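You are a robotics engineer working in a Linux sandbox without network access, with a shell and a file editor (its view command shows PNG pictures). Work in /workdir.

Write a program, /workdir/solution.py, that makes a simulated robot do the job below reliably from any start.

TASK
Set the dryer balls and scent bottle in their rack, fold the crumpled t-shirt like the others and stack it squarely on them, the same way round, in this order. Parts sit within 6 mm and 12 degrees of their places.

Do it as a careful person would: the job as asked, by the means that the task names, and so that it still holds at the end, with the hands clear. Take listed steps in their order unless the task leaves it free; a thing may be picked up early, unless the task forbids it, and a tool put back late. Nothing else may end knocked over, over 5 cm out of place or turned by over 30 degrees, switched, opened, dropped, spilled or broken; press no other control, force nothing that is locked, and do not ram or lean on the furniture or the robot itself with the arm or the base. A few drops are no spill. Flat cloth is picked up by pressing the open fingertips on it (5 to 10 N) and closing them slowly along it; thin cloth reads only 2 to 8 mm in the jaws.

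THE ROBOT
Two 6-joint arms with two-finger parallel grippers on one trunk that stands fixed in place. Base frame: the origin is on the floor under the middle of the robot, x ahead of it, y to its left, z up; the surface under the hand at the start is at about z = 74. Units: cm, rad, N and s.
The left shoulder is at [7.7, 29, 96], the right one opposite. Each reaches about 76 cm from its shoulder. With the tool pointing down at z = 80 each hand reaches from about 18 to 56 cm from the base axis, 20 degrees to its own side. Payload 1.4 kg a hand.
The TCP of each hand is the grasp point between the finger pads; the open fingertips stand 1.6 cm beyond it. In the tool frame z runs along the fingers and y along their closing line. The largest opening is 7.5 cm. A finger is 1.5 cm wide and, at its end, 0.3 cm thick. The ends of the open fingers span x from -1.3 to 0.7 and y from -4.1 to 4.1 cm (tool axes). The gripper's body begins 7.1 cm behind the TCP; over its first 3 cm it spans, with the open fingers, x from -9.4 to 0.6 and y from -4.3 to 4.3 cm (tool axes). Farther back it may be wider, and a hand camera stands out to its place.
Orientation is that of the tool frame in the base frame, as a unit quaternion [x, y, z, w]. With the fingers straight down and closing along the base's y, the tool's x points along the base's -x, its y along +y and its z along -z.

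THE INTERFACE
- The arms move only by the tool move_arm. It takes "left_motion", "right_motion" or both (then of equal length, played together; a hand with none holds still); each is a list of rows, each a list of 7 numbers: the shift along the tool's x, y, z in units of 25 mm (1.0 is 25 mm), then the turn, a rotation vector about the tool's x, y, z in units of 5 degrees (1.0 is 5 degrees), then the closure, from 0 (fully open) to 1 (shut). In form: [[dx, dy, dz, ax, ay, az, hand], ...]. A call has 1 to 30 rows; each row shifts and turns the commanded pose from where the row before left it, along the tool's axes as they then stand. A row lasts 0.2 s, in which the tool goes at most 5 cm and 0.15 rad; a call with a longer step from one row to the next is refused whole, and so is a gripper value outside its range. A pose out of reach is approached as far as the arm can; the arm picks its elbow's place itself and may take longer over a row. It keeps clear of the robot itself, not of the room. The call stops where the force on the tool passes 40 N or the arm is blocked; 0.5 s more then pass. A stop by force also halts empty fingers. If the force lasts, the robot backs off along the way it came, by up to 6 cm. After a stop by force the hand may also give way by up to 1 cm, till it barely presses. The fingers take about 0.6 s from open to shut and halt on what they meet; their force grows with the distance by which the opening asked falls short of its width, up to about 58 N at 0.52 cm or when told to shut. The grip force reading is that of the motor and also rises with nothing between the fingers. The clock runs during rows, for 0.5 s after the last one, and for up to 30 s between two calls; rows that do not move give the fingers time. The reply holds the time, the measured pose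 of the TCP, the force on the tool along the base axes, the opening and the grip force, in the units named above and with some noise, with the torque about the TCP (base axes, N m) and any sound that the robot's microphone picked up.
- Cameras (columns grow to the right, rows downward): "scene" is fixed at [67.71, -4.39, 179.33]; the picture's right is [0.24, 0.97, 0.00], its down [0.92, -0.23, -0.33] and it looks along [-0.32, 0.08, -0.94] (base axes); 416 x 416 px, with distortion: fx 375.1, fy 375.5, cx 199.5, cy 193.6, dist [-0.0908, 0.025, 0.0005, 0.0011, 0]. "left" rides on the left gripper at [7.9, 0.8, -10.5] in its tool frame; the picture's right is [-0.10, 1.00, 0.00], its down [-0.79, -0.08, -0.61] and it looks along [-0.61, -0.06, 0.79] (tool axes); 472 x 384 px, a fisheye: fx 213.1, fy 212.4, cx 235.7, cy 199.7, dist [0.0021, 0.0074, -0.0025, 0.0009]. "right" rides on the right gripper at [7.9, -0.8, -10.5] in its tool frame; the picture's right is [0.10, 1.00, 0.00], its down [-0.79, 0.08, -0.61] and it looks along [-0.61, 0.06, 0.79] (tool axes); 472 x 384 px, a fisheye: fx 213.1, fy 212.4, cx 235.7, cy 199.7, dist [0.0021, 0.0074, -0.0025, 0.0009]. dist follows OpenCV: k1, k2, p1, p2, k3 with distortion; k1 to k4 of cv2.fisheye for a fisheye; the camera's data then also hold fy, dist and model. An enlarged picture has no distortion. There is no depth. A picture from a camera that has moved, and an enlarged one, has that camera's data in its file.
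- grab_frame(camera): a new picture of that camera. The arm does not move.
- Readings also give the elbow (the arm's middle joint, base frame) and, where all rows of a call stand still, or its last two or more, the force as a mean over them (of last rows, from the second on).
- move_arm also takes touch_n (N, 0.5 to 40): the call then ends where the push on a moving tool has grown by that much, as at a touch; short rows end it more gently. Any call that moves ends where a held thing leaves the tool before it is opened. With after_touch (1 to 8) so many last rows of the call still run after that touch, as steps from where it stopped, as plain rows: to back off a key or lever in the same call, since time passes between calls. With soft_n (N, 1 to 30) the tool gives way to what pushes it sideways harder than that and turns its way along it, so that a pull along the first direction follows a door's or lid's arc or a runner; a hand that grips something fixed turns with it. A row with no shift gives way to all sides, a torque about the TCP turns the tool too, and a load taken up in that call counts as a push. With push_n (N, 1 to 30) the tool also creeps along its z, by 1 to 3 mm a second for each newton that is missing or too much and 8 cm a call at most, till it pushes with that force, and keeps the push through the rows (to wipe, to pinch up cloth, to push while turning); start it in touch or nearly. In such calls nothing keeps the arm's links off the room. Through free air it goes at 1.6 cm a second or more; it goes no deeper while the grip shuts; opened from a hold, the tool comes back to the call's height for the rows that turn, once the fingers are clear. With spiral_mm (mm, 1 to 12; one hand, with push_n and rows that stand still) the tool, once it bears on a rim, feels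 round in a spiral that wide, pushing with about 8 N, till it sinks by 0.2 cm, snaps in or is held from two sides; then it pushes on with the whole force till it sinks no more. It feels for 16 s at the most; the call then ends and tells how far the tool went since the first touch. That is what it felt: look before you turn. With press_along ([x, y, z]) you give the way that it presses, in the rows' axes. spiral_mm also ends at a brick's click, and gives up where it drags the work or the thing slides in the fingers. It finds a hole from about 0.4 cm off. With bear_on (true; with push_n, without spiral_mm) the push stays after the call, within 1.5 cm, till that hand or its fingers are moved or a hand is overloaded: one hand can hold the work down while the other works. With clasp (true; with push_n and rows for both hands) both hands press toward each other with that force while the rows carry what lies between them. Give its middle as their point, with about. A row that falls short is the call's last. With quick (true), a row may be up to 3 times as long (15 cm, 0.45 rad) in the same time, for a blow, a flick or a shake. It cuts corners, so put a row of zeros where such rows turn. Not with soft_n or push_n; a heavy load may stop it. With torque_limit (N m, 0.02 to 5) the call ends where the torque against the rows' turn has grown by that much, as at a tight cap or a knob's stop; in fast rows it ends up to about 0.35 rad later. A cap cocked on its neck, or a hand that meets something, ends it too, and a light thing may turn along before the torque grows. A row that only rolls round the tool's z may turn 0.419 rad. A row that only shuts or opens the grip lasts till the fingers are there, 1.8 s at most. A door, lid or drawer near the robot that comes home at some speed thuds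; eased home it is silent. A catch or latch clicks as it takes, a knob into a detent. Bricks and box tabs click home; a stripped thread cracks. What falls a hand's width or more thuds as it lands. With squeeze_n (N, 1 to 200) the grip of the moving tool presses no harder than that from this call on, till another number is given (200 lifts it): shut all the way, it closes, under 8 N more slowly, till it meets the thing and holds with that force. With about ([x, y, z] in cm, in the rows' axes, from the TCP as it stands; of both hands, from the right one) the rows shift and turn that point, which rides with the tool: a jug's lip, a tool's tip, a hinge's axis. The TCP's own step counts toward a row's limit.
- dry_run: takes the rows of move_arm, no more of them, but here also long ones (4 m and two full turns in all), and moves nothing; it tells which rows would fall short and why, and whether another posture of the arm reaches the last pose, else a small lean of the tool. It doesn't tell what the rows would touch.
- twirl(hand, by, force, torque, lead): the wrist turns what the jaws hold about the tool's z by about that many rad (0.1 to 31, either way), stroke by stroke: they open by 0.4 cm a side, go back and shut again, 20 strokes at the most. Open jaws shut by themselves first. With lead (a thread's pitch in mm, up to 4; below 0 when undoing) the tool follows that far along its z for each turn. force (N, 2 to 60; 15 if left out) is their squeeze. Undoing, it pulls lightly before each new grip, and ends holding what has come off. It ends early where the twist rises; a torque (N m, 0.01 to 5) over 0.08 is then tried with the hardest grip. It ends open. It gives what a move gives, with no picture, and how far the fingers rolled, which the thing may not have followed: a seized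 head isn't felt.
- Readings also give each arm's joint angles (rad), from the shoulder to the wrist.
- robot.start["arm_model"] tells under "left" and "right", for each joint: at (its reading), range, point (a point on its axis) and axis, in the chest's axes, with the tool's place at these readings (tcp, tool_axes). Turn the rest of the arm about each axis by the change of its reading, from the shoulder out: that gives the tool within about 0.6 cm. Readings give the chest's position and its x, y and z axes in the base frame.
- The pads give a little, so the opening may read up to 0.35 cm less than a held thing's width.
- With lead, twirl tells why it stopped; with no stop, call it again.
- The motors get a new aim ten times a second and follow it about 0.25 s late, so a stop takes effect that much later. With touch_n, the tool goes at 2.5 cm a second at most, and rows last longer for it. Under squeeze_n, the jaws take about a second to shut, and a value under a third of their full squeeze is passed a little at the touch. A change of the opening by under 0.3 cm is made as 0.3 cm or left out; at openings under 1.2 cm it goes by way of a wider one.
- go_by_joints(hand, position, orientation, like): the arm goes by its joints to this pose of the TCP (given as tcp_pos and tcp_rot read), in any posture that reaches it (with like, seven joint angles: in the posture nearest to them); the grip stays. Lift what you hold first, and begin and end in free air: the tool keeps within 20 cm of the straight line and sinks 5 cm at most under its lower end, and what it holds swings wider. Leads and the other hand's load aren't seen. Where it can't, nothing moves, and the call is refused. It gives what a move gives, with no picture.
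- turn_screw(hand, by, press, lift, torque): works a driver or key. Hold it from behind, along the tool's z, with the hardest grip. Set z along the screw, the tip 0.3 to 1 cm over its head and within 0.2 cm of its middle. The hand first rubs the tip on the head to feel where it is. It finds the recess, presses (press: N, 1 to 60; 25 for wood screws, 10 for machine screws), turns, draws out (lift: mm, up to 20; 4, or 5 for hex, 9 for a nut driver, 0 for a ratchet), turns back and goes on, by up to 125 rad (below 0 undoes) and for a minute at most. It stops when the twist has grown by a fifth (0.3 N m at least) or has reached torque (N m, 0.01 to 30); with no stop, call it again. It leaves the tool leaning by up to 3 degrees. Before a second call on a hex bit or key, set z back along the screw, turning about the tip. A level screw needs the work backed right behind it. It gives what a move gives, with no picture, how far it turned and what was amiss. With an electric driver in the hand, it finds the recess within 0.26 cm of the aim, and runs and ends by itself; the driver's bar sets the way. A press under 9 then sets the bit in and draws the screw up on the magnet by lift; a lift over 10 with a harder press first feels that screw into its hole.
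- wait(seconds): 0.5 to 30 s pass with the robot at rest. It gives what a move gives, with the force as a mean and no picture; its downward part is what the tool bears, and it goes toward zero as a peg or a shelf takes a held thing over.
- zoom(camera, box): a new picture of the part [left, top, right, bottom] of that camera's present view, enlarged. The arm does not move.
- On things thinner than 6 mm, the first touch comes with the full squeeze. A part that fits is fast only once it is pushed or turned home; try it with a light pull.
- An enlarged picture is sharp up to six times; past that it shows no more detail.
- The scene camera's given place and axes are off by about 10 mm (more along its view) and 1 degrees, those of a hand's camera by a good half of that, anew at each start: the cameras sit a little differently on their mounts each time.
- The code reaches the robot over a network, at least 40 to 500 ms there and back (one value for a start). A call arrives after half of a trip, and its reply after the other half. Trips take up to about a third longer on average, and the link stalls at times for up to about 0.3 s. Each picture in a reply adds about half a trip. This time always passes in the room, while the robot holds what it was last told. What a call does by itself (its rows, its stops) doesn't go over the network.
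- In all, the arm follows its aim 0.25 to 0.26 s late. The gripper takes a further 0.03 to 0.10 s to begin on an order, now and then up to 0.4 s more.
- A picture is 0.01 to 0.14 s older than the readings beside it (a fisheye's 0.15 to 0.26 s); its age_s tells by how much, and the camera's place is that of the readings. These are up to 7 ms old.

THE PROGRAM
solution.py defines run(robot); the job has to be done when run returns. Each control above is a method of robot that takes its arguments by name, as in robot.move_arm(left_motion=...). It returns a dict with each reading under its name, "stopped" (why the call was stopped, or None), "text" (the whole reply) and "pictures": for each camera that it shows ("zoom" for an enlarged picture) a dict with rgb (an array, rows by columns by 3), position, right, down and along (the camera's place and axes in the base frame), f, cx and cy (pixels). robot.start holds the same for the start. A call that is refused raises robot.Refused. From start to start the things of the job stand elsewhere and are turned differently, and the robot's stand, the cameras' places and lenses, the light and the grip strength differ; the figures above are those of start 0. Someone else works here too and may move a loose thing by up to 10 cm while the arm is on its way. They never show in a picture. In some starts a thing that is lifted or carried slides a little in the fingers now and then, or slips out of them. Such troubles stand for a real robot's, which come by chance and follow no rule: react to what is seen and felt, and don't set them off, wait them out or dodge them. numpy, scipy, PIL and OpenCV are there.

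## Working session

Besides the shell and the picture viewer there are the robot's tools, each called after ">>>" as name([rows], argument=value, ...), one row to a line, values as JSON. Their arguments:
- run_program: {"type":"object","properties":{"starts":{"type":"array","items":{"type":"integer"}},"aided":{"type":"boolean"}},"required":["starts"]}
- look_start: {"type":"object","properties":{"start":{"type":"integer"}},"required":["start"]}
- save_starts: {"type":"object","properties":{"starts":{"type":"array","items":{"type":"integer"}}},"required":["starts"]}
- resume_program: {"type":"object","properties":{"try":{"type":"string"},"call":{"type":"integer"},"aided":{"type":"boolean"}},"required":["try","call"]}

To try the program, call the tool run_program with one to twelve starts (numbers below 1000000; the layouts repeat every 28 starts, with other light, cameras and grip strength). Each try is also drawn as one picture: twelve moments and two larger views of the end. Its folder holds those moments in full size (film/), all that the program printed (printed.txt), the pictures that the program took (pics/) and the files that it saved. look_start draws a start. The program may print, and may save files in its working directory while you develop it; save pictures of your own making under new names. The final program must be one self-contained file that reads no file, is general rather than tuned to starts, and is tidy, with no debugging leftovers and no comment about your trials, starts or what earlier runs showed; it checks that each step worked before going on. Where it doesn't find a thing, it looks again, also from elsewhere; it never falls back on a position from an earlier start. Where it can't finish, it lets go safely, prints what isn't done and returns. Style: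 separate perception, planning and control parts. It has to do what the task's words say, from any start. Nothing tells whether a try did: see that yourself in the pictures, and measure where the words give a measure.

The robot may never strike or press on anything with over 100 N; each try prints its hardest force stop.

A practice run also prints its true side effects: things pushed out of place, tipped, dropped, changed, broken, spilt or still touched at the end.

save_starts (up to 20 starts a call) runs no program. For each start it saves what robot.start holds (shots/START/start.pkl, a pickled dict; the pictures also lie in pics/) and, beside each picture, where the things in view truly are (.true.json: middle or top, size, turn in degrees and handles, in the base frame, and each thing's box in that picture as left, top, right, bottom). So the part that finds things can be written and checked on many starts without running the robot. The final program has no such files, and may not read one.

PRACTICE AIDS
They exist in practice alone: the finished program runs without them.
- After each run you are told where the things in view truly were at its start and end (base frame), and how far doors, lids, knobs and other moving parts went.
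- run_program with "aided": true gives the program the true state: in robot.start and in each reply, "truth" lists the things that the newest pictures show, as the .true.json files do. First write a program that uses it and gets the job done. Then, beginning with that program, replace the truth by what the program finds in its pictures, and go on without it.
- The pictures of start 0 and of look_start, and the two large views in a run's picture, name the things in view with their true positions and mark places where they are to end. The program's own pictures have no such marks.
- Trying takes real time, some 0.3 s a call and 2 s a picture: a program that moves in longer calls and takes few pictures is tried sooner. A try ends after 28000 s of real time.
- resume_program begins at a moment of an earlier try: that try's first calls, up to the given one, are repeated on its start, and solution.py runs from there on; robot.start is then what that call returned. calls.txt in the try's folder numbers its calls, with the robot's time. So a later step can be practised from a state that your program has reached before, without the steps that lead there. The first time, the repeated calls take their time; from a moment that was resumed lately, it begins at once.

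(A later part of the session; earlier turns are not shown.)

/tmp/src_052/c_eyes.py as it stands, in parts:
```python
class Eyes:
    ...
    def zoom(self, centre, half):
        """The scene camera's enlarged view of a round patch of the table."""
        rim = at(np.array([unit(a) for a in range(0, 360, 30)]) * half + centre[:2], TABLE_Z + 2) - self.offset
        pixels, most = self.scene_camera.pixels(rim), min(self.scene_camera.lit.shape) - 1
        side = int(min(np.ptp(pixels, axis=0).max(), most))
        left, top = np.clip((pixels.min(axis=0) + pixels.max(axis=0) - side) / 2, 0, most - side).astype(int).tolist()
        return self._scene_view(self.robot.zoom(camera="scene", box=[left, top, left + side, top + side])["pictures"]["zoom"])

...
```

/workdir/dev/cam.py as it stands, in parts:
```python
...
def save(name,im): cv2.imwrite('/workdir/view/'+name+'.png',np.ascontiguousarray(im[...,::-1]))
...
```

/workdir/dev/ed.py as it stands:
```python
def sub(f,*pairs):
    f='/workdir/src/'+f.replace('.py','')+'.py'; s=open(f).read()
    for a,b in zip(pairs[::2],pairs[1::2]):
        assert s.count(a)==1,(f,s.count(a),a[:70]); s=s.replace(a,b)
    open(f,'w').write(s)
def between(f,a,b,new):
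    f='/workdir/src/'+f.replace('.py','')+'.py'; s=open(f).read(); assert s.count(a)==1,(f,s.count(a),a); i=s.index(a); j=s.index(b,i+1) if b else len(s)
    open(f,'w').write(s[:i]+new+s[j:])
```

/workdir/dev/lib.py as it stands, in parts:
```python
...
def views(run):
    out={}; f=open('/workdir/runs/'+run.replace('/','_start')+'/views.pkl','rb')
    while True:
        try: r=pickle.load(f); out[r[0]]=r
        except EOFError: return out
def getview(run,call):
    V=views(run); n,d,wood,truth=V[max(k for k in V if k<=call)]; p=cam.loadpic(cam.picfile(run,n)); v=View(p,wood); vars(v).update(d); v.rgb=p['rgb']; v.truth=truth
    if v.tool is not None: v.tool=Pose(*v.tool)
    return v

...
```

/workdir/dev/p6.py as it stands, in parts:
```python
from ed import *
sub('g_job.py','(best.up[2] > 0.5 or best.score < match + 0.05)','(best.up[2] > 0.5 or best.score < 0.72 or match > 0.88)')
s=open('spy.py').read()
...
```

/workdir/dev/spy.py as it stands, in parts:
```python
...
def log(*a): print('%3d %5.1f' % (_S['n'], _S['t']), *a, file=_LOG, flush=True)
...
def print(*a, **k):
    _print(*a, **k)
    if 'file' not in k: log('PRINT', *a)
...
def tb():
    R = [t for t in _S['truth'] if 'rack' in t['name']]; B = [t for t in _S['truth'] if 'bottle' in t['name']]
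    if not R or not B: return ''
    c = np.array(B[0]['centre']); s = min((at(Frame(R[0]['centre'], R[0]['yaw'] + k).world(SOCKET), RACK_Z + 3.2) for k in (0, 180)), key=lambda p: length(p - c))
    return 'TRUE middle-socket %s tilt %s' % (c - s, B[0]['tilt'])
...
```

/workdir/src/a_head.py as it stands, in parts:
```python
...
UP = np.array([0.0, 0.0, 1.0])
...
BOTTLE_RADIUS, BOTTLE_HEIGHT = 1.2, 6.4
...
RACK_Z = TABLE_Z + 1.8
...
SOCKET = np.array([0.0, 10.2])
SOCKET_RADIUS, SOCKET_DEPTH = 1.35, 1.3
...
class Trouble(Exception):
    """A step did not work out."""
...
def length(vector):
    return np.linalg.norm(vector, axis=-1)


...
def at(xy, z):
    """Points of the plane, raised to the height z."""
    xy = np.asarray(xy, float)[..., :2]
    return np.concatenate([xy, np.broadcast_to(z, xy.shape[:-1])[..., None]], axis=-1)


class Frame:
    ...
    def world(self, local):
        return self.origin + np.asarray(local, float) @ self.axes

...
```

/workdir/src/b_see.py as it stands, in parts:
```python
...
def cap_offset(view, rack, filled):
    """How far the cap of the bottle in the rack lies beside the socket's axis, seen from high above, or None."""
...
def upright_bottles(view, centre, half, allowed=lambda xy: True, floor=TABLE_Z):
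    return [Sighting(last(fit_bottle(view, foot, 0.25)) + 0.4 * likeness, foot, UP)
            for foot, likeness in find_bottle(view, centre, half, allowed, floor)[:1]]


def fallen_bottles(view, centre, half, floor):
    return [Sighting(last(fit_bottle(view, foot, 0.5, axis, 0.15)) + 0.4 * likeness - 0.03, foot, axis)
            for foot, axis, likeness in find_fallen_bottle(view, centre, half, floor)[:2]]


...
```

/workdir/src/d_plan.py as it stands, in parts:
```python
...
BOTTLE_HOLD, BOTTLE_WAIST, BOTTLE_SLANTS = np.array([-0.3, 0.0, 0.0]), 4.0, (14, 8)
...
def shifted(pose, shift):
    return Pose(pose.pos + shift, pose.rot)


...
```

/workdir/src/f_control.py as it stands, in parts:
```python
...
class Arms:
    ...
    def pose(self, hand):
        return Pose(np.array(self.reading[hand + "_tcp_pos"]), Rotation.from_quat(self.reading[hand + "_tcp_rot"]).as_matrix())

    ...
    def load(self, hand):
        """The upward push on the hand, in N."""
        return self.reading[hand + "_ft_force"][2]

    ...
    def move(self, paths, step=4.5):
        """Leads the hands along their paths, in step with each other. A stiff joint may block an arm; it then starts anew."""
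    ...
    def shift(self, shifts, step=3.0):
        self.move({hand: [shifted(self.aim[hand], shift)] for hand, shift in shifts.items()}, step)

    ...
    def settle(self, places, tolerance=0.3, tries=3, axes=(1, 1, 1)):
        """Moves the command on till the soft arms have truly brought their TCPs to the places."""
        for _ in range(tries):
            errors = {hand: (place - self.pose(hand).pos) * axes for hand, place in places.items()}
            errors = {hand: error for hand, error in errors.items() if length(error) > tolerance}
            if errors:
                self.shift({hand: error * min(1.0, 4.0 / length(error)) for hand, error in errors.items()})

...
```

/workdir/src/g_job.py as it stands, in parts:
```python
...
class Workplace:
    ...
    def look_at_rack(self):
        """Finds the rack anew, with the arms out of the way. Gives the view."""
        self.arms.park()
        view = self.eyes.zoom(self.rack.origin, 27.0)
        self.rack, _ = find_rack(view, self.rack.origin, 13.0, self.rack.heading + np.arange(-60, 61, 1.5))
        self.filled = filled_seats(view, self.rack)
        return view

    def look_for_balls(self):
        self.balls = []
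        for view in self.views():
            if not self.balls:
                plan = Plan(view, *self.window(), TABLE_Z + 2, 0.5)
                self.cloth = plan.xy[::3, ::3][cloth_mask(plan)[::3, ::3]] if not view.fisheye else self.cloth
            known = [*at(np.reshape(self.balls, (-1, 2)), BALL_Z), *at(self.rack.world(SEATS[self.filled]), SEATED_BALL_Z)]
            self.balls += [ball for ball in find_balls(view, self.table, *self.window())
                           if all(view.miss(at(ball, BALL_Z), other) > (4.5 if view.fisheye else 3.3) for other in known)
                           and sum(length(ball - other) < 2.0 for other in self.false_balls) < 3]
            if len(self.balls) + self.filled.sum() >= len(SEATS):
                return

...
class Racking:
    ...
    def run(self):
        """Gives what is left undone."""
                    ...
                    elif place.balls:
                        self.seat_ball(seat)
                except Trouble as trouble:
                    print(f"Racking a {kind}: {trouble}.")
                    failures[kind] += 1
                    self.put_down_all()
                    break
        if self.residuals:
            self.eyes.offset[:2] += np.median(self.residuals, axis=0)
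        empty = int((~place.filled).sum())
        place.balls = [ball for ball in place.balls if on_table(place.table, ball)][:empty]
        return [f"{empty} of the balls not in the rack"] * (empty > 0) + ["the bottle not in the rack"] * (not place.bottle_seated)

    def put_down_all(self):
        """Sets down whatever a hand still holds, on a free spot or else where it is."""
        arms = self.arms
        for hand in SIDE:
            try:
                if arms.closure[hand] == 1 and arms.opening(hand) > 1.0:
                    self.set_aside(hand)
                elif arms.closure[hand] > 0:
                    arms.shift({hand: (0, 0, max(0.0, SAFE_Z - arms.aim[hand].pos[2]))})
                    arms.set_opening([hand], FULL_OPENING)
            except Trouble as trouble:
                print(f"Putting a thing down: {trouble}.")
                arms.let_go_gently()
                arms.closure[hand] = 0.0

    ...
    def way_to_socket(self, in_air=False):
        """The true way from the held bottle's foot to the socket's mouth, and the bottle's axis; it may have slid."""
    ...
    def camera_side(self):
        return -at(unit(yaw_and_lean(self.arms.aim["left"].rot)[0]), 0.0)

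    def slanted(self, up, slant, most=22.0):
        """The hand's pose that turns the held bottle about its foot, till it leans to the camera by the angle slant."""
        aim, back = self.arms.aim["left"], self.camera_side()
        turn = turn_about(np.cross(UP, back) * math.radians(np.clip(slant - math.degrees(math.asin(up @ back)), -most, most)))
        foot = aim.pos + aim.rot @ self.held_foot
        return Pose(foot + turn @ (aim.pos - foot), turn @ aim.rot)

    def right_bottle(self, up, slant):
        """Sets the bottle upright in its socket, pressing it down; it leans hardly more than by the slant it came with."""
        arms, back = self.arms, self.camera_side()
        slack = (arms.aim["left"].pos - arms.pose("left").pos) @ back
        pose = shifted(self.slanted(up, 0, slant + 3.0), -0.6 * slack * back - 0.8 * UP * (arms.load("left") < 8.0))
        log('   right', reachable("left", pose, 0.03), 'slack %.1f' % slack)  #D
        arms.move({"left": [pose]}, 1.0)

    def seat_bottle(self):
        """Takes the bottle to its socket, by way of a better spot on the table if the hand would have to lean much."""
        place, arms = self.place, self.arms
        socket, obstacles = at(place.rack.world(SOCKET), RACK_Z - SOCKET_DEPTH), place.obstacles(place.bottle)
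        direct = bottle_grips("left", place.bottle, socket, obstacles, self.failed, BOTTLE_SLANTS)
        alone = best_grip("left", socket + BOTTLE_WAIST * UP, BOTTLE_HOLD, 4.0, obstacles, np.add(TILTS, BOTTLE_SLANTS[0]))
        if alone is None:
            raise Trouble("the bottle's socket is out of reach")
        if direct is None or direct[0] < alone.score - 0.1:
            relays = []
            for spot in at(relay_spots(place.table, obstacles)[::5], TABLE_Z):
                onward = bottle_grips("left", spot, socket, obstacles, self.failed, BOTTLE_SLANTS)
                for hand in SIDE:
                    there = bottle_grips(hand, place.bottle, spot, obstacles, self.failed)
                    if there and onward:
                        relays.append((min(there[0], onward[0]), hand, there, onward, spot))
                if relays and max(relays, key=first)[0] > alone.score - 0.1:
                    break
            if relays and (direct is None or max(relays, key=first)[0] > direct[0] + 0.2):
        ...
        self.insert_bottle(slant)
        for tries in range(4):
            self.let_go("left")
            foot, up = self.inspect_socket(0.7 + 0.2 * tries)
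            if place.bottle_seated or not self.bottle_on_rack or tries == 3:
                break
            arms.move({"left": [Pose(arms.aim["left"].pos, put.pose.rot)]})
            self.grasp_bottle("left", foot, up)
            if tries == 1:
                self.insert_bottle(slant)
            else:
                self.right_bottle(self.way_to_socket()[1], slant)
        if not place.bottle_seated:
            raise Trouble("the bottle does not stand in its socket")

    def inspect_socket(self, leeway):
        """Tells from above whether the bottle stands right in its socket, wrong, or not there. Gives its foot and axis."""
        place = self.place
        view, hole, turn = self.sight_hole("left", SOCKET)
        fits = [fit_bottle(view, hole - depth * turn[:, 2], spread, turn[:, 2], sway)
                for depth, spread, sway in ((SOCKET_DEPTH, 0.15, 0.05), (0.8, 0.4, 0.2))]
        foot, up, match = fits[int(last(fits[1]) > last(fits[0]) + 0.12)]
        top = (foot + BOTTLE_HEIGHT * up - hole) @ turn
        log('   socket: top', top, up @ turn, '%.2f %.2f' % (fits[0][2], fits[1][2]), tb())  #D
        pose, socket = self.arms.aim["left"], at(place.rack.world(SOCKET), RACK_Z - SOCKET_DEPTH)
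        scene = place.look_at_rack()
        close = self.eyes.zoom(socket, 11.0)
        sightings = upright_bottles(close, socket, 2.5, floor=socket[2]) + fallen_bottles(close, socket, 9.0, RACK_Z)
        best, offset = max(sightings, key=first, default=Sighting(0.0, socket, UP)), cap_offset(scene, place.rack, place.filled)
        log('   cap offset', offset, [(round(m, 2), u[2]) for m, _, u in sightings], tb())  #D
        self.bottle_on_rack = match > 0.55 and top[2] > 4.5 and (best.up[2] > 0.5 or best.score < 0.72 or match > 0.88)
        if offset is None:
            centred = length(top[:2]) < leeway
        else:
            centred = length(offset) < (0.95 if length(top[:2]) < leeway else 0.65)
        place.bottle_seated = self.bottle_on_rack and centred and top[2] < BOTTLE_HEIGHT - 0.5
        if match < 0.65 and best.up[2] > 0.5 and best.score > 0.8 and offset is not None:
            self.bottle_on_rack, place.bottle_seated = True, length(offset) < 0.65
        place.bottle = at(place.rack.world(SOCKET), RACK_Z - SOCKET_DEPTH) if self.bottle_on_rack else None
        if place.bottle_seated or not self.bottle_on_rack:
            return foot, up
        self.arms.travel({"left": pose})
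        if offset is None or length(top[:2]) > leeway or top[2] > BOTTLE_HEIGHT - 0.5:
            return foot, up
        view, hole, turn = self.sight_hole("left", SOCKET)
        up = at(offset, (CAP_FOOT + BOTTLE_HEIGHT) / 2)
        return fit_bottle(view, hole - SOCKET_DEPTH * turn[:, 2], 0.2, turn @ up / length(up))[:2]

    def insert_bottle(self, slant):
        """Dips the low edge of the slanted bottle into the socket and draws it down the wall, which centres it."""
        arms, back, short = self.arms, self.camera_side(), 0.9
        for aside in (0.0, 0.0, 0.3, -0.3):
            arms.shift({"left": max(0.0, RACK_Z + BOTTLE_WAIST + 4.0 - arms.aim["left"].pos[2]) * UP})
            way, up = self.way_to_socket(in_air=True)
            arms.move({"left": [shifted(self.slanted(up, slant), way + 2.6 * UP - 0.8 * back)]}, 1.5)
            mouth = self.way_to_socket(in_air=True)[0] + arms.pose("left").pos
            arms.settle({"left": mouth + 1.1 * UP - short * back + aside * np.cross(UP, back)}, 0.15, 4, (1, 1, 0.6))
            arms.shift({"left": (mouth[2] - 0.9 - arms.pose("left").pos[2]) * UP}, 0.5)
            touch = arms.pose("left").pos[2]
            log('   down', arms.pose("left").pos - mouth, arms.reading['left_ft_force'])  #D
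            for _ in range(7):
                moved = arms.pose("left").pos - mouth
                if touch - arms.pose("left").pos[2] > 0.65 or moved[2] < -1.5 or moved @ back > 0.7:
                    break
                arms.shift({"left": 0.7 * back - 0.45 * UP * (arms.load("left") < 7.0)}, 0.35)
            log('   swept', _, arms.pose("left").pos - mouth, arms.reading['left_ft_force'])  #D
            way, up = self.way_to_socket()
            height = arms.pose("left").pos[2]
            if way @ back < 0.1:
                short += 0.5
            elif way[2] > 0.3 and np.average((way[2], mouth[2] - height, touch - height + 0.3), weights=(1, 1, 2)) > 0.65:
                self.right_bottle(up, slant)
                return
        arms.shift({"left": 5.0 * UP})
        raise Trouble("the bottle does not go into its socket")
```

```bash
cd /workdir/dev; grep -E "socket|way|down|swept|right |cap off|PRINT" ../runs/060_start11/log.txt | awk '$1<420' | cut -c1-215 | head -60; grep -n "def cap_offset" -A22 ../src/b_see.py; sed -n 148,165p ../src/d_plan.py
```

```text
 43  68.2    socket tilt 48 8 score 0.6 foot [ 1.8 -0.   3.3]
 45  69.1    way [-1.   0.5 -7.4] slid [0.  0.  0.1] up [-0.2  0.1  1. ] 0.97 0.98 TRUE middle-socket [-0.2 -0.   7.4] tilt 8
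 47  71.6    way [ 0.2  0.1 -1.8] slid [-0.   0.   0.1] up [-0.2  0.1  1. ] 0.98 0.98 TRUE middle-socket [-0.8  0.2  1.8] tilt 5
 50  75.8    down [ 0.9 -0.2 -0.1] [-1.9, 0.0, 1.1]
 56  83.6    swept 6 [-1.1  0.3 -1.1] [10.1, -2.4, 0.0]
 57  83.6    way [-1.3  0.6 -0. ] slid [-1.2 -0.3  1.1] up [-0.3  0.1  0.9] 0.82 0.95 TRUE middle-socket [-0.9  0.3 -0.7] tilt 14
 59  86.2    way [ 1.7 -0.5 -4.6] slid [0.  0.1 0. ] up [-0.2  0.1  1. ] 0.97 0.98 TRUE middle-socket [-2.4  0.8  4.3] tilt 7
 61  88.6    way [-3.3  0.8 -6.4] slid [-0.4  0.   0.1] up [-0.1  0.1  1. ] 0.98 1.00 TRUE middle-socket [ 1.7 -0.2  5.9] tilt 7
 66  95.9    down [ 2.5 -0.6  1.2] [-17.9, 4.4, 15.8]
 73 116.7 PRINT Racking a bottle: the arm was stopped in row 28 (left hand): the arm was blocked (hand on something outside).
100 164.8    socket tilt 50 14 score 0.5 foot [ 1.8 -0.   3.4]
102 165.7    way [-1.   0.6 -6.7] slid [ 0.1  0.1 -0. ] up [-0.3  0.   1. ] 0.97 0.98 TRUE middle-socket [-0.4 -0.4  6.6] tilt 13
104 168.1    way [-0.7 -0.1 -2.9] slid [0.  0.  0.1] up [-0.3  0.   1. ] 0.97 0.97 TRUE middle-socket [-0.4  0.2  2.8] tilt 13
107 172.6    down [ 1.3 -0.   0. ] [-2.3, 0.4, 1.2]
112 179.1    swept 5 [-0.2 -0.2 -1. ] [3.9, -0.6, 1.5]
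113 179.1    way [-0.  -0.   0.8] slid [ 0.3 -0.   0. ] up [-0.4  0.   0.9] 0.90 0.95 TRUE middle-socket [-1.   0.2 -0.9] tilt 19
115 181.7    way [ 2.  -0.5 -4.6] slid [0.1 0.  0. ] up [-0.2  0.   1. ] 0.97 0.98 TRUE middle-socket [-2.8  0.7  4.3] tilt 11
117 184.0    way [-1.   0.4 -4.3] slid [0.  0.1 0. ] up [-0.3  0.   1. ] 0.97 0.97 TRUE middle-socket [-0.1 -0.3  4.1] tilt 13
122 190.7    down [ 2.2 -0.1  0.1] [-10.2, 3.5, 4.2]
129 199.8    swept 6 [ 0.3 -0.3 -0.5] [8.3, -0.9, 4.0]
130 199.8    way [-1.7  0.2 -0.5] slid [-0.2 -0.   0.3] up [-0.4  0.1  0.9] 0.95 0.99 TRUE middle-socket [-0.5  0.2 -0.3] tilt 22
132 202.3    way [ 2.4 -0.6 -4.4] slid [0.1 0.1 0.1] up [-0.3  0.   1. ] 0.97 0.98 TRUE middle-socket [-3.2  0.6  4.1] tilt 11
134 204.7    way [-0.9  0.8 -4.5] slid [ 0.1  0.  -0. ] up [-0.3  0.   1. ] 0.97 0.97 TRUE middle-socket [-0.1 -0.7  4.2] tilt 12
139 211.1    down [ 2.  -0.3  0.3] [-5.9, 1.9, 3.7]
146 220.2    swept 6 [ 0.2 -0.4 -0.4] [6.4, -0.4, 2.7]
147 220.2    way [-1.7  0.1 -0.5] slid [-0.1 -0.   0.2] up [-0.4  0.   0.9] 0.96 0.98 TRUE middle-socket [-0.5  0.1 -0.2] tilt 21
153 232.9    way [ 6.   0.7 -8.2] slid [ 0.1  0.  -0. ] up [-0.3  0.   1. ] 0.97 0.98 TRUE middle-socket [-6.9 -0.7  8. ] tilt 12
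155 236.0    way [-1.1  0.1 -2.1] slid [0.1 0.  0.2] up [-0.3 -0.   1. ] 0.98 0.98 TRUE middle-socket [-0.2  0.1  2.1] tilt 11
158 240.5    down [1.8 0.4 0.1] [-5.5, 0.3, 2.5]
163 247.2    swept 5 [ 0.7 -0.3 -0.6] [1.5, -0.5, 2.0]
164 247.2    way [-0.9  0.2 -0.1] slid [ 0.  -0.   0.1] up [-0.3  0.1  0.9] 0.97 0.98 TRUE middle-socket [-0.4  0.2 -0.2] tilt 18
165 249.4 PRINT Racking a bottle: the bottle does not go into its socket.
229 339.2 PRINT Racking a ball: the ball is not where it was.
272 398.0 ball right [ 42.9 -27.7] tilt 0 score 0.6 seen [-0.2  0.8  0.6] 0.98 1 true-seen [-0.1  0.1 -0.6]
307 455.8    socket tilt 50 14 score 0.3 foot [ 1.8 -0.   3.4]
309 456.7    way [-1.1  0.4 -6.5] slid [-0.1  0.1 -0.1] up [-0.3 -0.   1. ] 0.97 0.97 TRUE middle-socket [ 0.2 -0.1  6.6] tilt 13
311 459.0    way [-1.  -0.5 -3. ] slid [-0.4 -0.1  0.1] up [-0.3  0.   1. ] 0.94 0.98 TRUE middle-socket [-0.   0.7  2.8] tilt 12
314 463.6    down [1.2 0.1 0.2] [-5.4, 2.0, 3.8]
320 471.7    swept 6 [-0.  -0.4 -0.5] [4.3, 1.6, 3.3]
325 482.5 PRINT Racking a bottle: the rack is not seen from the hand.
351 519.1    socket tilt 50 14 score 0.2 foot [ 1.7 -0.   3.5]
353 520.0    way [-1.2  0.6 -6.7] slid [-0.2  0.   0. ] up [-0.3 -0.   0.9] 0.97 0.97 TRUE middle-socket [ 0.1 -0.4  6.7] tilt 13
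355 522.4    way [-2.3 -0.7 -2.7] slid [-1.6 -0.4  1.2] up [-0.4  0.1  0.9] 0.74 0.93 TRUE middle-socket [-0.3  0.9  2.3] tilt 8
360 528.7    down [1.2 0.  0.8] [-1.2, 1.0, 1.5]
367 537.7    swept 6 [-0.  -0.4  0.4] [9.5, 1.4, 3.0]
372 548.2    way [1.8 0.3 1.3] slid [ 0.9  0.3 -0.4] up [-0.3 -0.   1. ] 0.96 0.97 TRUE middle-socket [-5.2 -0.9  0. ] tilt 11
374 550.5    way [ 5.   0.2 -4.7] slid [ 0.7  0.3 -0.3] up [-0.3  0.   0.9] 0.93 0.97 TRUE middle-socket [-6.7 -0.3  4.7] tilt 7
376 553.5    way [-1.4  0.5 -4.3] slid [ 0.7  0.2 -0.1] up [-0.3  0.1  1. ] 0.91 0.94 TRUE middle-socket [-0.5 -0.4  4.4] tilt 6
381 559.6    down [ 1.6  0.3 -0.3] [-0.7, -0.3, 2.1]
383 562.2    swept 2 [ 1.1 -0.  -1.4] [5.2, -2.1, 0.3]
388 573.6    way [-0.3  0.2 -0.1] slid [ 0.9  0.3 -0.2] up [-0.3  0.1  1. ] 0.90 0.98 TRUE middle-socket [-1.4  0.   0.3] tilt 6
390 576.1    way [ 0.2 -0.2 -4.4] slid [ 0.8  0.2 -0.3] up [-0.3  0.1  1. ] 0.94 0.96 TRUE middle-socket [-1.8  0.1  4.6] tilt 4
392 578.3    way [-0.6  0.2 -4.1] slid [ 0.8  0.3 -0.3] up [-0.3  0.1  1. ] 0.94 0.97 TRUE middle-socket [-1.  -0.2  4.2] tilt 5
397 584.7    down [ 1.9 -0.  -0.3] [-0.2, -0.1, 2.3]
404 593.8    swept 6 [-0.1 -0.7 -1.8] [3.2, 1.8, 2.0]
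409 604.8    way [-0.3 -0.2  2.3] slid [0.8 0.3 0. ] up [-0.2  0.   1. ] 0.95 0.98 TRUE middle-socket [-3.5 -1.7  0.1] tilt 7
409 604.8    right True slack 0.9
414 610.4    socket: top [-0.7 -1.6  5.7] [-0.1 -0.   1. ] 0.41 0.94 TRUE middle-socket [-2.4 -1.8  0. ] tilt 0
417 616.4    cap offset [-0.1  0.2] [(0.76, np.float64(1.0)), (0.52, np.float64(0.0)), (0.56, np.float64(0.0))] TRUE middle-socket [-2.4 -1.8  0. ] tilt 0
380:def cap_offset(view, rack, filled):
381-    """How far the cap of the bottle in the rack lies beside the socket's axis, seen from high above, or None."""
382-    hole = fit_edges(view, rack_edges(view, rack, filled), at(rack.world(SOCKET), RACK_Z),
383-                     (0.8, 0.8, 0.3, 0.003, 0.003, 0.03), 0.3)[0]
384-    plan = Plan(view, hole, 4.0, hole[2] - SOCKET_DEPTH + (CAP_FOOT + BOTTLE_HEIGHT) / 2, 0.1)
385-    caps = plan.peaks(cap_map(plan) * (length(plan.xy - hole[:2]) < 3.0), 0.25, 3.0)
386-    return caps[0] - hole[:2] if caps else None
387-
388-
389-def glassy(plan):
390-    """How much each cell looks like a part of the bottle rather than like the wood round it."""
391-    around = cv2.medianBlur(np.uint8(np.clip(plan.light * 60 + 150, 0, 255)), int(4.5 / plan.step) * 2 + 1)
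392-    return np.maximum.reduce([ramp((around - 150.0) / 60 - plan.light, 0.08, 0.3), plan.neutral(),
393-                              ramp(plan.green, -0.05, -0.14)]) * (1 - plan.teal())
394-
395-
396-def bottle_map(view, centre, half, floor, step):
397-    """A plan, and how much each of its cells looks like the place of an upright bottle standing at floor."""
398-    top = Plan(view, centre, half, floor + BOTTLE_HEIGHT, step)
399-    body = 0.0
400-    for height in (0.6, 4.0):
401-        plan = Plan(view, centre, half, floor + height, step)
402-        odd = glassy(plan)
def lookout(hand, point, distance=15.0):
    """A pose from which the hand's camera has a free view round a point."""
    for extra in range(0, 30, 3):
        pose = solve(hand, np.array(point), (3.0, 0.0, distance + extra), 0.1)
        if pose is not None and pose.pos[2] > SAFE_Z - 1:
            return pose
    out = unit(bearing(hand, point))
    return Pose(at(arm_base(hand) + 50 * out, 98.0), attitude(bearing(hand, point), 36 * out))


def posts(places, top, radius):
    """Upright obstacles with round tops, as rows of x, y, the height of the top's centre and the radius."""
    places = np.reshape(places, (-1, 2))
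    return np.column_stack([places, np.full(len(places), top - radius), np.full(len(places), radius)])


def clearance(pose, opening, obstacles):
    """The least gap between the hand and the obstacles or, but for the fingers, the table."""
```

```bash
cd /workdir/dev; python3 - <<'E'
from lib import *
V=views('060/11'); ks=[k for k in sorted(V) if 408<k<419]; print(ks)
ims=[cv2.resize(getview('060/11',k).rgb,(472,420)) for k in ks[-3:]]
v=getview('060/11',ks[-1]); print([(t['name'],t['centre'],t.get('yaw')) for t in v.truth if 'rack' in t['name'] or 'bottle' in t['name']])
print([(t['name'],t['centre'],t.get('yaw')) for t in getview('060/11',3).truth if 'rack' in t['name'] or 'bottle' in t['name']])
cam.save('a',np.hstack(ims))
E
```

```text
[409, 414, 416, 417, 418]
[('wooden ball rack', [53.7, 18.1, 74.9], -125.0), ('scent bottle', [59.7, 10.4, 79.0], -156.0)]Traceback (most recent call last):
  File "<stdin>", line 5, in <module>
  File "/workdir/dev/lib.py", line 31, in getview
    V=views(run); n,d,wood,truth=V[max(k for k in V if k<=call)]; p=cam.loadpic(cam.picfile(run,n)); v=View(p,wood); vars(v).update(d); v.rgb=p['rgb']; v.truth=truth
                                   ~~~^^^^^^^^^^^^^^^^^^^^^^^^^
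ValueError: max() iterable argument is empty
```

```bash
cd /workdir/dev; python3 - <<'E'
from lib import *
V=views('060/11'); ks=[414,416,417]
ims=[cv2.resize(getview('060/11',k).rgb,(472,420)) for k in ks]
for k in sorted(V)[::12]:
    print(k,[(t['centre'],t.get('yaw')) for t in V[k][3] if 'rack' in t['name'] or 'bottle' in t['name']])
cam.save('a',np.hstack(ims))
E
```

```text
4 [([61.0, 17.3, 74.9], -113.0), ([22.0, -0.6, 77.2], -113.0)]
18 [([61.0, 17.3, 74.9], -113.0), ([22.0, -0.6, 77.2], -113.0)]
61 [([59.7, 17.7, 74.9], -114.0), ([70.7, 13.4, 84.9], 167.0)]
92 [([59.9, 17.7, 74.9], -113.0), ([31.2, 0.8, 77.2], 125.0)]
147 [([57.6, 18.1, 74.9], -116.0), ([66.3, 13.7, 78.8], -166.0)]
178 [([56.0, 18.3, 74.9], -119.0), ([31.3, 0.5, 77.2], 129.0)]
214 [([56.0, 18.3, 74.9], -119.0), ([31.3, 0.5, 77.2], 129.0)]
239 [([56.0, 18.3, 74.9], -119.0), ([31.3, 0.5, 77.2], 129.0)]
285 [([56.0, 18.3, 74.9], -119.0), ([31.3, 0.5, 77.2], 129.0)]
333 [([55.7, 18.3, 74.9], -120.0), ([33.5, 0.4, 77.2], 144.0)]
347 [([55.7, 18.3, 74.9], -120.0), ([33.5, 0.4, 77.2], 144.0)]
390 [([55.3, 18.4, 74.9], -120.0), ([62.3, 13.4, 83.6], -154.0)]
429 [([53.7, 18.1, 74.9], -125.0), ([59.7, 10.4, 79.0], -156.0)]
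463 [([53.7, 18.1, 74.9], -125.0), ([59.7, 10.4, 79.0], -155.0)]
503 [([53.7, 18.1, 74.9], -125.0), ([59.7, 10.4, 79.0], -155.0)]
543 [([53.7, 18.1, 74.9], -125.0), ([59.7, 10.4, 79.0], -155.0)]
576 [([53.7, 18.1, 74.9], -125.0), ([59.7, 10.4, 79.0], -155.0)]
614 [([53.7, 18.1, 74.9], -125.0), ([59.7, 10.4, 79.0], -155.0)]
678 [([53.7, 18.1, 74.9], -125.0), ([59.6, 10.4, 79.0], -158.0)]
714 [([53.7, 18.1, 74.9], -125.0), ([59.6, 10.4, 79.0], -158.0)]
```

View /workdir/view/a.png

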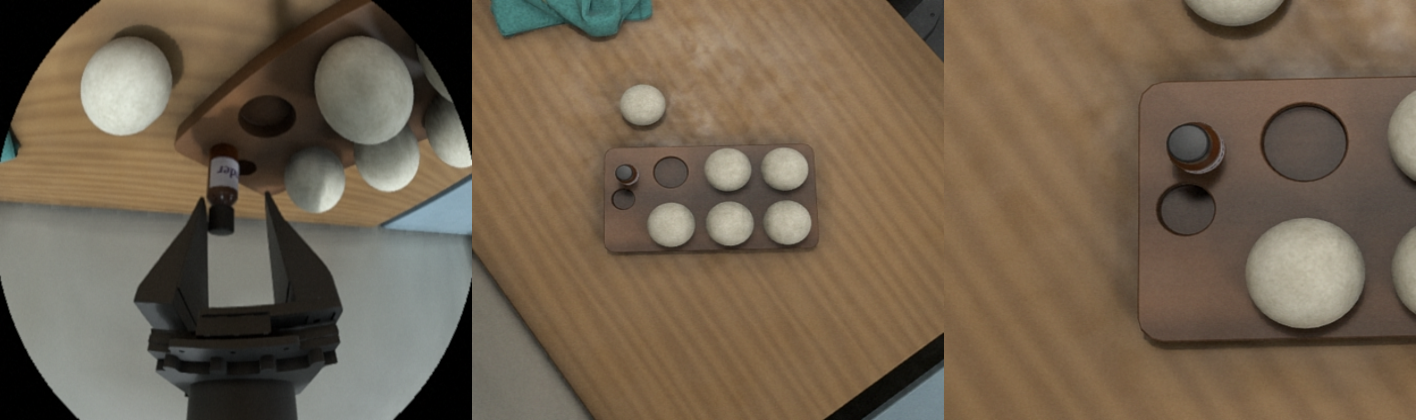

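```bash
cd /workdir/dev; grep -h -A1 "socket: top" ../runs/0{54,56,60}_start*/log.txt | grep -v "^--" | sed 's/np.float64//g; s/TRUE middle-socket/T/' | awk 'NR%2{a=$0; sub(/.*top/,"",a); sub(/ T .*/,"",a); next}{sub(/.*offset/,""); print a, "|", $0}' | cut -c1-170; grep -n "def upright_bottles" -A16 ../src/b_see.py; grep -n "def cap_map" -A8 ../src/b_see.py
```

```text
 [ 0.1 -0.1  5.2] [-0.1 -0.   1. ] 0.90 0.90 |  [0.1 0.3] T [ 0.2 -0.2 -1.3] tilt 0
 [-0.3 -0.8  4.9] [ 0.  -0.1  1. ] 0.76 0.83 |  None T [ 0.1  0.1 -1.3] tilt 0
 [-0.6 -0.7  5. ] [-0.2 -0.   1. ] 0.74 0.86 |  None T [ 0.1 -0.  -1.3] tilt 0
 [-1.2  0.3  5.2] [-0.3  0.1  1. ] 0.60 0.81 |  None T [ 2.7  0.9 -2. ] tilt 90
 [-0.1  0.2  5. ] [-0.1  0.1  1. ] 0.61 0.63 |  [ 0.7 -0.3] T [ 2.8  2.1 -2. ] tilt 90
 [-0.8  0.2  5.3] [-0.4  0.1  0.9] 0.74 0.87 |  None T [-0.6  0.2 -1.2] tilt 10
 [0.1 0.  5.3] [-0.  0.  1.] 0.70 0.59 |  [ 0.4 -0.1] T [-0.1  0.  -1.3] tilt 0
 [0.4 0.3 5.2] [0. 0. 1.] 0.86 0.87 |  [0.1 0.4] T [ 0.3  0.  -1.3] tilt 0
 [ 0.1 -0.1  5.2] [-0.  0.  1.] 0.89 0.93 |  [0.2 0.3] T [ 0.2 -0.2 -1.3] tilt 0
 [0.1 0.  5.2] [0. 0. 1.] 0.95 0.96 |  [-0.1  0.2] T [ 0.  -0.2 -1.3] tilt 0
 [0.1 0.  5.2] [-0. -0.  1.] 0.90 0.90 |  [0.2 0.4] T [ 0.2  0.1 -1.3] tilt 0
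 [ 0.1 -0.1  5.4] [-0.1 -0.   1. ] 0.91 0.93 |  [0.1 0.2] T [ 0.1 -0.1 -1.3] tilt 0
 [-0.   0.1  5. ] [-0.1  0.   1. ] 0.97 0.97 |  [-0.5  0.3] T [-0.3  0.2 -1.3] tilt 0
 [-0.2 -0.2  5.1] [-0.1  0.   1. ] 0.90 0.93 |  [-0.1  0.4] T [ 0.2 -0.1 -1.3] tilt 0
 [ 0.3 -0.1  5.2] [0. 0. 1.] 0.87 0.90 |  [-0.2 -0.2] T [ 0.3 -0.1 -1.3] tilt 0
 [0.3 0.1 5.1] [0. 0. 1.] 0.91 0.95 |  [-0.1 -0.2] T [ 0.1  0.2 -1.3] tilt 0
 [0.1 0.1 5.2] [-0.  0.  1.] 0.88 0.92 |  [0.  0.4] [(1.14, (1.0)), (1.09, (0.0)), (0.86, (0.0))] T [ 0.2  0.  -1.3] tilt 0
 [-0.4  0.9  5.4] [ 0. -0.  1.] 0.37 0.51 |  [-0.1  0. ] [(0.99, (1.0)), (0.52, (0.0)), (0.64, (0.0))] T [ 0.3 -0.  -1.3] tilt 0
 [ 0.  -0.1  5.1] [ 0. -0.  1.] 0.92 0.92 |  [0.  0.3] [(0.94, (1.0)), (0.74, (0.0)), (0.46, (0.0))] T [ 0.   0.1 -1.3] tilt 0
 [-1.3  1.2  5.7] [-0.2  0.2  1. ] 0.60 0.90 |  [-1.4  0.7] [(0.92, (1.0)), (0.62, (0.0)), (0.39, (0.0))] T [-0.5  0.3 -1.1] tilt 16
 [-1.7  1.1  5.9] [-0.2  0.2  1. ] 0.62 0.86 |  [-1.9  0.5] [(0.86, (1.0)), (0.65, (0.0)), (0.39, (0.0))] T [-0.8  0.3 -1.1] tilt 20
 [-0.1  0.2  5.2] [-0.1 -0.   1. ] 0.83 0.87 |  [ 0.2 -0.1] [(0.93, (1.0)), (0.63, (0.0)), (0.43, (0.0))] T [ 0.2  0.1 -1.3] tilt 0
 [ 0.2 -0.1  5.1] [-0. -0.  1.] 0.94 0.95 |  [-0.1  0.2] [(1.08, (1.0)), (1.07, (0.0)), (0.71, (0.0))] T [ 0.2 -0.1 -1.3] tilt 0
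 [ 0.1 -0.1  5.1] [ 0. -0.  1.] 0.93 0.96 |  [-0.2  0.2] [(0.9, (1.0)), (0.62, (0.0)), (0.48, (0.0))] T [-0.2 -0.  -1.3] tilt 0
 [ 0.  -0.   5.2] [-0.  0.  1.] 0.93 0.97 |  [-0.1  0.1] [(0.94, (1.0)), (0.58, (0.0)), (0.4, (0.0))] T [-0.1 -0.2 -1.3] tilt 0
 [0.1 0.1 5.2] [-0.  0.  1.] 0.98 0.98 |  [-0.2  0.3] [(0.94, (1.0)), (0.73, (0.0)), (0.56, (0.0))] T [ 0.   0.2 -1.3] tilt 0
 [ 0.1 -0.1  5.2] [-0.  0.  1.] 0.90 0.92 |  [-0.3 -0.1] [(0.96, (1.0)), (0.76, (0.0)), (0.66, (0.0))] T [ 0.1  0.  -1.3] tilt 0
 [0.3 0.4 5.1] [-0.   0.1  1. ] 0.74 0.80 |  [0.  0.1] [(0.9, (1.0)), (0.64, (0.0)), (0.38, (0.0))] T [ 0.2  0.2 -1.3] tilt 0
 [0.1 0.1 5.2] [-0.  0.  1.] 0.90 0.92 |  [0.  0.4] [(1.16, (1.0)), (1.1, (0.0)), (0.87, (0.0))] T [ 0.3  0.  -1.3] tilt 0
 [-0.7 -1.6  5.7] [-0.1 -0.   1. ] 0.41 0.94 |  [-0.1  0.2] [(0.76, (1.0)), (0.52, (0.0)), (0.56, (0.0))] T [-2.4 -1.8  0. ] tilt 0
 [-0.1 -0.1  5.1] [-0. -0.  1.] 0.94 0.94 |  [0.  0.4] [(0.94, (1.0)), (0.72, (0.0)), (0.36, (0.0))] T [ 0.1  0.1 -1.3] tilt 0
 [-0.   0.2  5.1] [-0.1  0.1  1. ] 0.90 0.92 |  [0.  0.1] [(1.02, (1.0)), (0.6, (0.0)), (0.39, (0.0))] T [ 0.4  0.  -1.3] tilt 0
 [-0.1 -0.3  5.2] [-0.1 -0.   1. ] 0.88 0.91 |  [0.1 0.4] [(0.97, (1.0)), (0.99, (0.0)), (0.8, (0.0))] T [ 0.2 -0.1 -1.3] tilt 0
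 [-0.1 -0.   5.2] [-0.  0.  1.] 0.94 0.96 |  [-0.1  0.2] [(0.88, (1.0)), (0.67, (0.0)), (0.66, (0.0))] T [-0.1 -0.  -1.3] tilt 0
 [-1.   1.4  6. ] [-0.1  0.2  1. ] 0.68 0.88 |  [-0.3 -0.3] [(0.52, (0.0)), (0.58, (0.0))] T [ 7.6  0.5 -1.8] tilt 0
 [ 0.  -0.   5.2] [-0.  0.  1.] 0.92 0.97 |  [0.4 0.1] [(0.93, (1.0)), (0.53, (0.0)), (0.52, (0.0))] T [-0.1 -0.2 -1.3] tilt 0
 [0.1 0.  5.1] [-0.  0.  1.] 0.96 0.98 |  [-0.1  0.1] [(0.95, (1.0)), (0.58, (0.0)), (0.44, (0.0))] T [ 0.  -0.2 -1.3] tilt 0
 [ 0.  -0.1  5.1] [-0.1  0.   1. ] 0.96 0.98 |  [-0.2  0.3] [(0.86, (1.0)), (0.67, (0.0)), (0.54, (0.0))] T [-0.1  0.1 -1.3] tilt 0
 [0.1 0.  5.3] [-0.   0.1  1. ] 0.93 0.94 |  [-0.3 -0.1] [(0.98, (1.0)), (0.76, (0.0)), (0.65, (0.0))] T [ 0.2  0.  -1.3] tilt 0
 [ 0.2 -0.1  5.3] [0. 0. 1.] 0.78 0.85 |  [-0.3  0. ] [(0.86, (1.0)), (0.55, (0.0)), (0.34, (0.0))] T [ 0.1  0.1 -1.3] tilt 0
 [-0.1 -0.2  5.1] [-0.1 -0.   1. ] 0.89 0.90 |  [-0.2  0.2] [(1.03, (1.0)), (0.66, (0.0)), (0.42, (0.0))] T [ 0.2 -0.1 -1.3] tilt 0
447:def upright_bottles(view, centre, half, allowed=lambda xy: True, floor=TABLE_Z):
448-    return [Sighting(last(fit_bottle(view, foot, 0.25)) + 0.4 * likeness, foot, UP)
449-            for foot, likeness in find_bottle(view, centre, half, allowed, floor)[:1]]
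450-
451-
452-def fallen_bottles(view, centre, half, floor):
453-    return [Sighting(last(fit_bottle(view, foot, 0.5, axis, 0.15)) + 0.4 * likeness - 0.03, foot, axis)
454-            for foot, axis, likeness in find_fallen_bottle(view, centre, half, floor)[:2]]
455-
456-
457-def fit_ball(view, centre):
458-    """The place of a ball's middle near a guess, and the match."""
459-    place, _, match = fit_edges(view, ball_edge(view, centre), centre, (0.9, 0.9, 0.9, 0.001, 0.001, 0.001))
460-    return place, match
461-
462-
463-def fit_rack(view, rack, filled, spot):
373:def cap_map(plan):
374-    """How much each cell looks like the middle of the bottle's cap."""
375-    grey = plan.neutral() * ramp(plan.light, 0.25, -0.05)
376-    cap, share = plan.ring_mean(grey, 0.0, CAP_RADIUS)
377-    return np.maximum(cap - plan.ring_mean(grey, CAP_RADIUS + 0.1, CAP_RADIUS + 1.0)[0], 0.0) * (share > 0.7)
378-
379-
380-def cap_offset(view, rack, filled):
381-    """How far the cap of the bottle in the rack lies beside the socket's axis, seen from high above, or None."""
```

```bash
cd /workdir/dev; cat ed.py; cat > e61.py <<'E'
from ed import *
sub('g_job.py','''    def look_for_balls(self):''','''    def look_at_socket(self):
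        """How much it looks like the bottle standing at its socket and like it lying near, and its cap's offset or None."""
        scene = self.look_at_rack()
        socket = at(self.rack.world(SOCKET), RACK_Z - SOCKET_DEPTH)
        close = self.eyes.zoom(socket, 11.0)
        standing, lying = (max(map(first, sightings), default=0.0) for sightings in
                           (upright_bottles(close, socket, 2.5, floor=socket[2]), fallen_bottles(close, socket, 9.0, RACK_Z)))
        log('   cap offset', cap_offset(scene, self.rack, self.filled), '%.2f %.2f' % (standing, lying), tb())  #D
        return standing, lying, cap_offset(scene, self.rack, self.filled)

    def look_for_balls(self):''')
between('g_job.py','''        pose, socket = self.arms.aim["left"], at(place''','''        place.bottle = at(place.rack.world(SOCKET), RACK_Z - SOCKET_DEPTH) if''','''        pose, askew = self.arms.aim["left"], length(top[:2])
        standing, lying, offset = place.look_at_socket()
        from_hand = match > 0.55 and top[2] > 4.5 and (standing > min(lying, 0.72) or match > 0.88)
        from_above = standing > 0.82 and offset is not None
        self.bottle_on_rack = from_hand or from_above
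        if match > 0.65 and askew < leeway:
            place.bottle_seated = self.bottle_on_rack and top[2] < BOTTLE_HEIGHT - 0.5 and (offset is None or length(offset) < 0.95)
        else:
            place.bottle_seated = from_above and length(offset) < 0.65 and (match < 0.8 or askew < 1.4)
''')
sub('g_job.py','if offset is None or length(top[:2]) > leeway or top[2]','if offset is None or askew > leeway or top[2]')
sub('g_job.py','''            if tries == 1:
                self.insert_bottle(slant)
            else:
                self.right_bottle(self.way_to_socket()[1], slant)
''','''            way, up = self.way_to_socket()
            if tries == 1 or length(way[:2]) > 1.2:
                self.insert_bottle(slant)
            else:
                self.right_bottle(up, slant)
''')
between('g_job.py','''        arms, back, short = self.arms, self.camera_side(), 0.9''','''        raise Trouble("the bottle does not go into its socket")''','''        arms, back = self.arms, self.camera_side()
        for short, aside in ((0.8, 0.0), (0.6, 0.0), (1.1, 0.3), (0.5, -0.3)):
            self.lift_bottle()
            way, up = self.way_to_socket(in_air=True)
            arms.move({"left": [shifted(self.slanted(up, slant), way + 2.6 * UP - 0.8 * back)]}, 1.5)
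            mouth = self.way_to_socket(in_air=True)[0] + arms.pose("left").pos
            arms.settle({"left": mouth + 1.1 * UP - short * back + aside * np.cross(UP, back)}, 0.15, 4, (1, 1, 0.6))
            arms.shift({"left": (mouth[2] - 0.6 - arms.pose("left").pos[2]) * UP}, 0.5)
            touch = arms.pose("left").pos[2]
            log('   down', arms.pose("left").pos - mouth, arms.reading['left_ft_force'])  #D
            for _ in range(7):
                moved = arms.pose("left").pos - mouth
                if touch - arms.pose("left").pos[2] > 0.85 or moved[2] < -1.5 or moved @ back > 0.7:
                    break
                arms.shift({"left": 0.7 * back + np.interp(arms.load("left"), (3.0, 5.0, 8.0), (-0.45, -0.2, 0.25)) * UP}, 0.35)
            log('   swept', _, arms.pose("left").pos - mouth, arms.reading['left_ft_force'])  #D
            way, up = self.way_to_socket()
            drop, depth = touch - arms.pose("left").pos[2], mouth[2] - arms.pose("left").pos[2]
            seen_inside = way @ back > 0.1 and way[2] > 0.3 and np.average((way[2], depth, drop + 0.3), weights=(1, 1, 2)) > 0.65
            if seen_inside or (drop > 0.75 and depth > 0.75 and way @ back > -0.5 and length(way[:2]) < 1.9):
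                self.right_bottle(up, slant)
                return
        self.lift_bottle()
''')
sub('g_job.py','''    def insert_bottle(self, slant):''','''    def lift_bottle(self):
        """Lifts the bottle clear of the rack. The arm first gives up its pull, which would drag the rack along."""
        arms = self.arms
        rise = RACK_Z + BOTTLE_WAIST + 4.0 - arms.aim["left"].pos[2]
        if rise > 2.0:
            arms.shift({"left": at(0.75 * (arms.pose("left").pos - arms.aim["left"].pos), 0.5)}, 1.0)
        arms.shift({"left": max(0.0, rise) * UP})

    def insert_bottle(self, slant):''')
sub('g_job.py','''    def put_down_all(self):''','''    def mend(self):
        """Looks whether all is still in the rack, and puts back what is not. Gives what is left undone."""
        place = self.place
        for _ in range(2):
            standing, _, offset = place.look_at_socket()
            seated = place.bottle_seated and standing > 0.7 and (offset is None or length(offset) < 1.2)
            if seated and place.filled.all():
                return []
        place.bottle_seated = self.bottle_on_rack = seated
        return self.run()

    def put_down_all(self):''')
sub('g_job.py','''            self.eyes.offset[:2] += np.median(self.residuals, axis=0)
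''','''            self.eyes.offset[:2] += np.median(self.residuals, axis=0)
        self.residuals, place.cloth = [], np.zeros((0, 2))
''')
E
python3 e61.py; grep -n "def find_bottle" -A14 ../src/b_see.py; grep -n "def filled_seats" -A14 ../src/b_see.py; sed -n 280,302p ../src/g_job.py
```

```text
def sub(f,*pairs):
    f='/workdir/src/'+f.replace('.py','')+'.py'; s=open(f).read()
    for a,b in zip(pairs[::2],pairs[1::2]):
        assert s.count(a)==1,(f,s.count(a),a[:70]); s=s.replace(a,b)
    open(f,'w').write(s)
def between(f,a,b,new):
    f='/workdir/src/'+f.replace('.py','')+'.py'; s=open(f).read(); assert s.count(a)==1,(f,s.count(a),a); i=s.index(a); j=s.index(b,i+1) if b else len(s)
    open(f,'w').write(s[:i]+new+s[j:])
431:def find_bottle(view, centre, half, allowed=lambda xy: True, floor=TABLE_Z):
432-    """The likely places of the upright bottle's foot, the best first, each with its match from 0 to 1."""
433-    plan, likeness = bottle_map(view, centre, half, floor, 0.15 if np.max(half) < 15 else 0.25)
434-    places = plan.peaks(likeness * allowed(plan.xy), 0.15, 3.0)[:6]
435-    return [(at(place, floor), float(plan.read(likeness, place))) for place in places]
436-
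437-
438-def fit_bottle(view, foot, spread=0.6, up=UP, sway=0.04):
439-    """The place of the bottle's foot near a guess, the direction of its axis, and the match."""
440-    waist, turn, match = fit_edges(view, bottle_edges(view, foot, up), foot + 4.0 * up, 3 * (spread,) + (sway, sway, 0.01), 0.3)
441-    return waist - 4.0 * turn @ up, turn @ up, match
442-
443-
444-Sighting = namedtuple("Sighting", "score foot up")
445-
362:def filled_seats(view, rack):
363-    """For each seat: whether a ball sits in it."""
364-    plan = Plan(view, rack.origin, 16.0, SEATED_BALL_Z, 0.3)
365-    seats = at(rack.world(SEATS), SEATED_BALL_Z)
366-    filled = plan.read(plan.ring_mean(plan.white(), 0.0, 1.6)[0], seats[:, :2]) > 0.6
367-    for index in np.flatnonzero(filled):
368-        ray, _, good = outline_ball(view, seats[index])
369-        filled[index] = good < 0.4 or length(view.onto(ray, SEATED_BALL_Z) - seats[index]) < 1.2
370-    return filled
371-
372-
373-def cap_map(plan):
374-    """How much each cell looks like the middle of the bottle's cap."""
375-    grey = plan.neutral() * ramp(plan.light, 0.25, -0.05)
376-    cap, share = plan.ring_mean(grey, 0.0, CAP_RADIUS)
        for last_look in (False, True):
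            view = self.eyes.hand(hand)
            free = view.screens
            view.screens = free + [(view.tool.pos, view.opening / 2 + 0.6)]
            hole, turn, match = fit_rack(view, self.place.rack, self.place.filled, spot)
            view.screens = free
            if match < .6: log('   rack match %.2f' % match)  #D
            if match > (0.4 if last_look else 0.5):
                return view, hole, turn
            if not last_look:
                pose, before = self.arms.aim[hand], self.place.rack.world(spot)
                self.place.look_at_rack()
                self.arms.travel({hand: shifted(raised(pose, 1.5), at(self.place.rack.world(spot) - before, 0.0))})
        raise Trouble("the rack is not seen from the hand")

    # The balls

    def choose_ball(self):
        """The hand and the ball that are easiest, the left hand being the one that reaches the rack."""
        options = []
        for hand, (index, ball) in itertools.product(SIDE, enumerate(self.place.balls)):
            grip = best_grip(hand, at(ball, BALL_Z), BALL_HOLD, FULL_OPENING, self.place.obstacles(ball), failed=self.failed)
            if grip:
```

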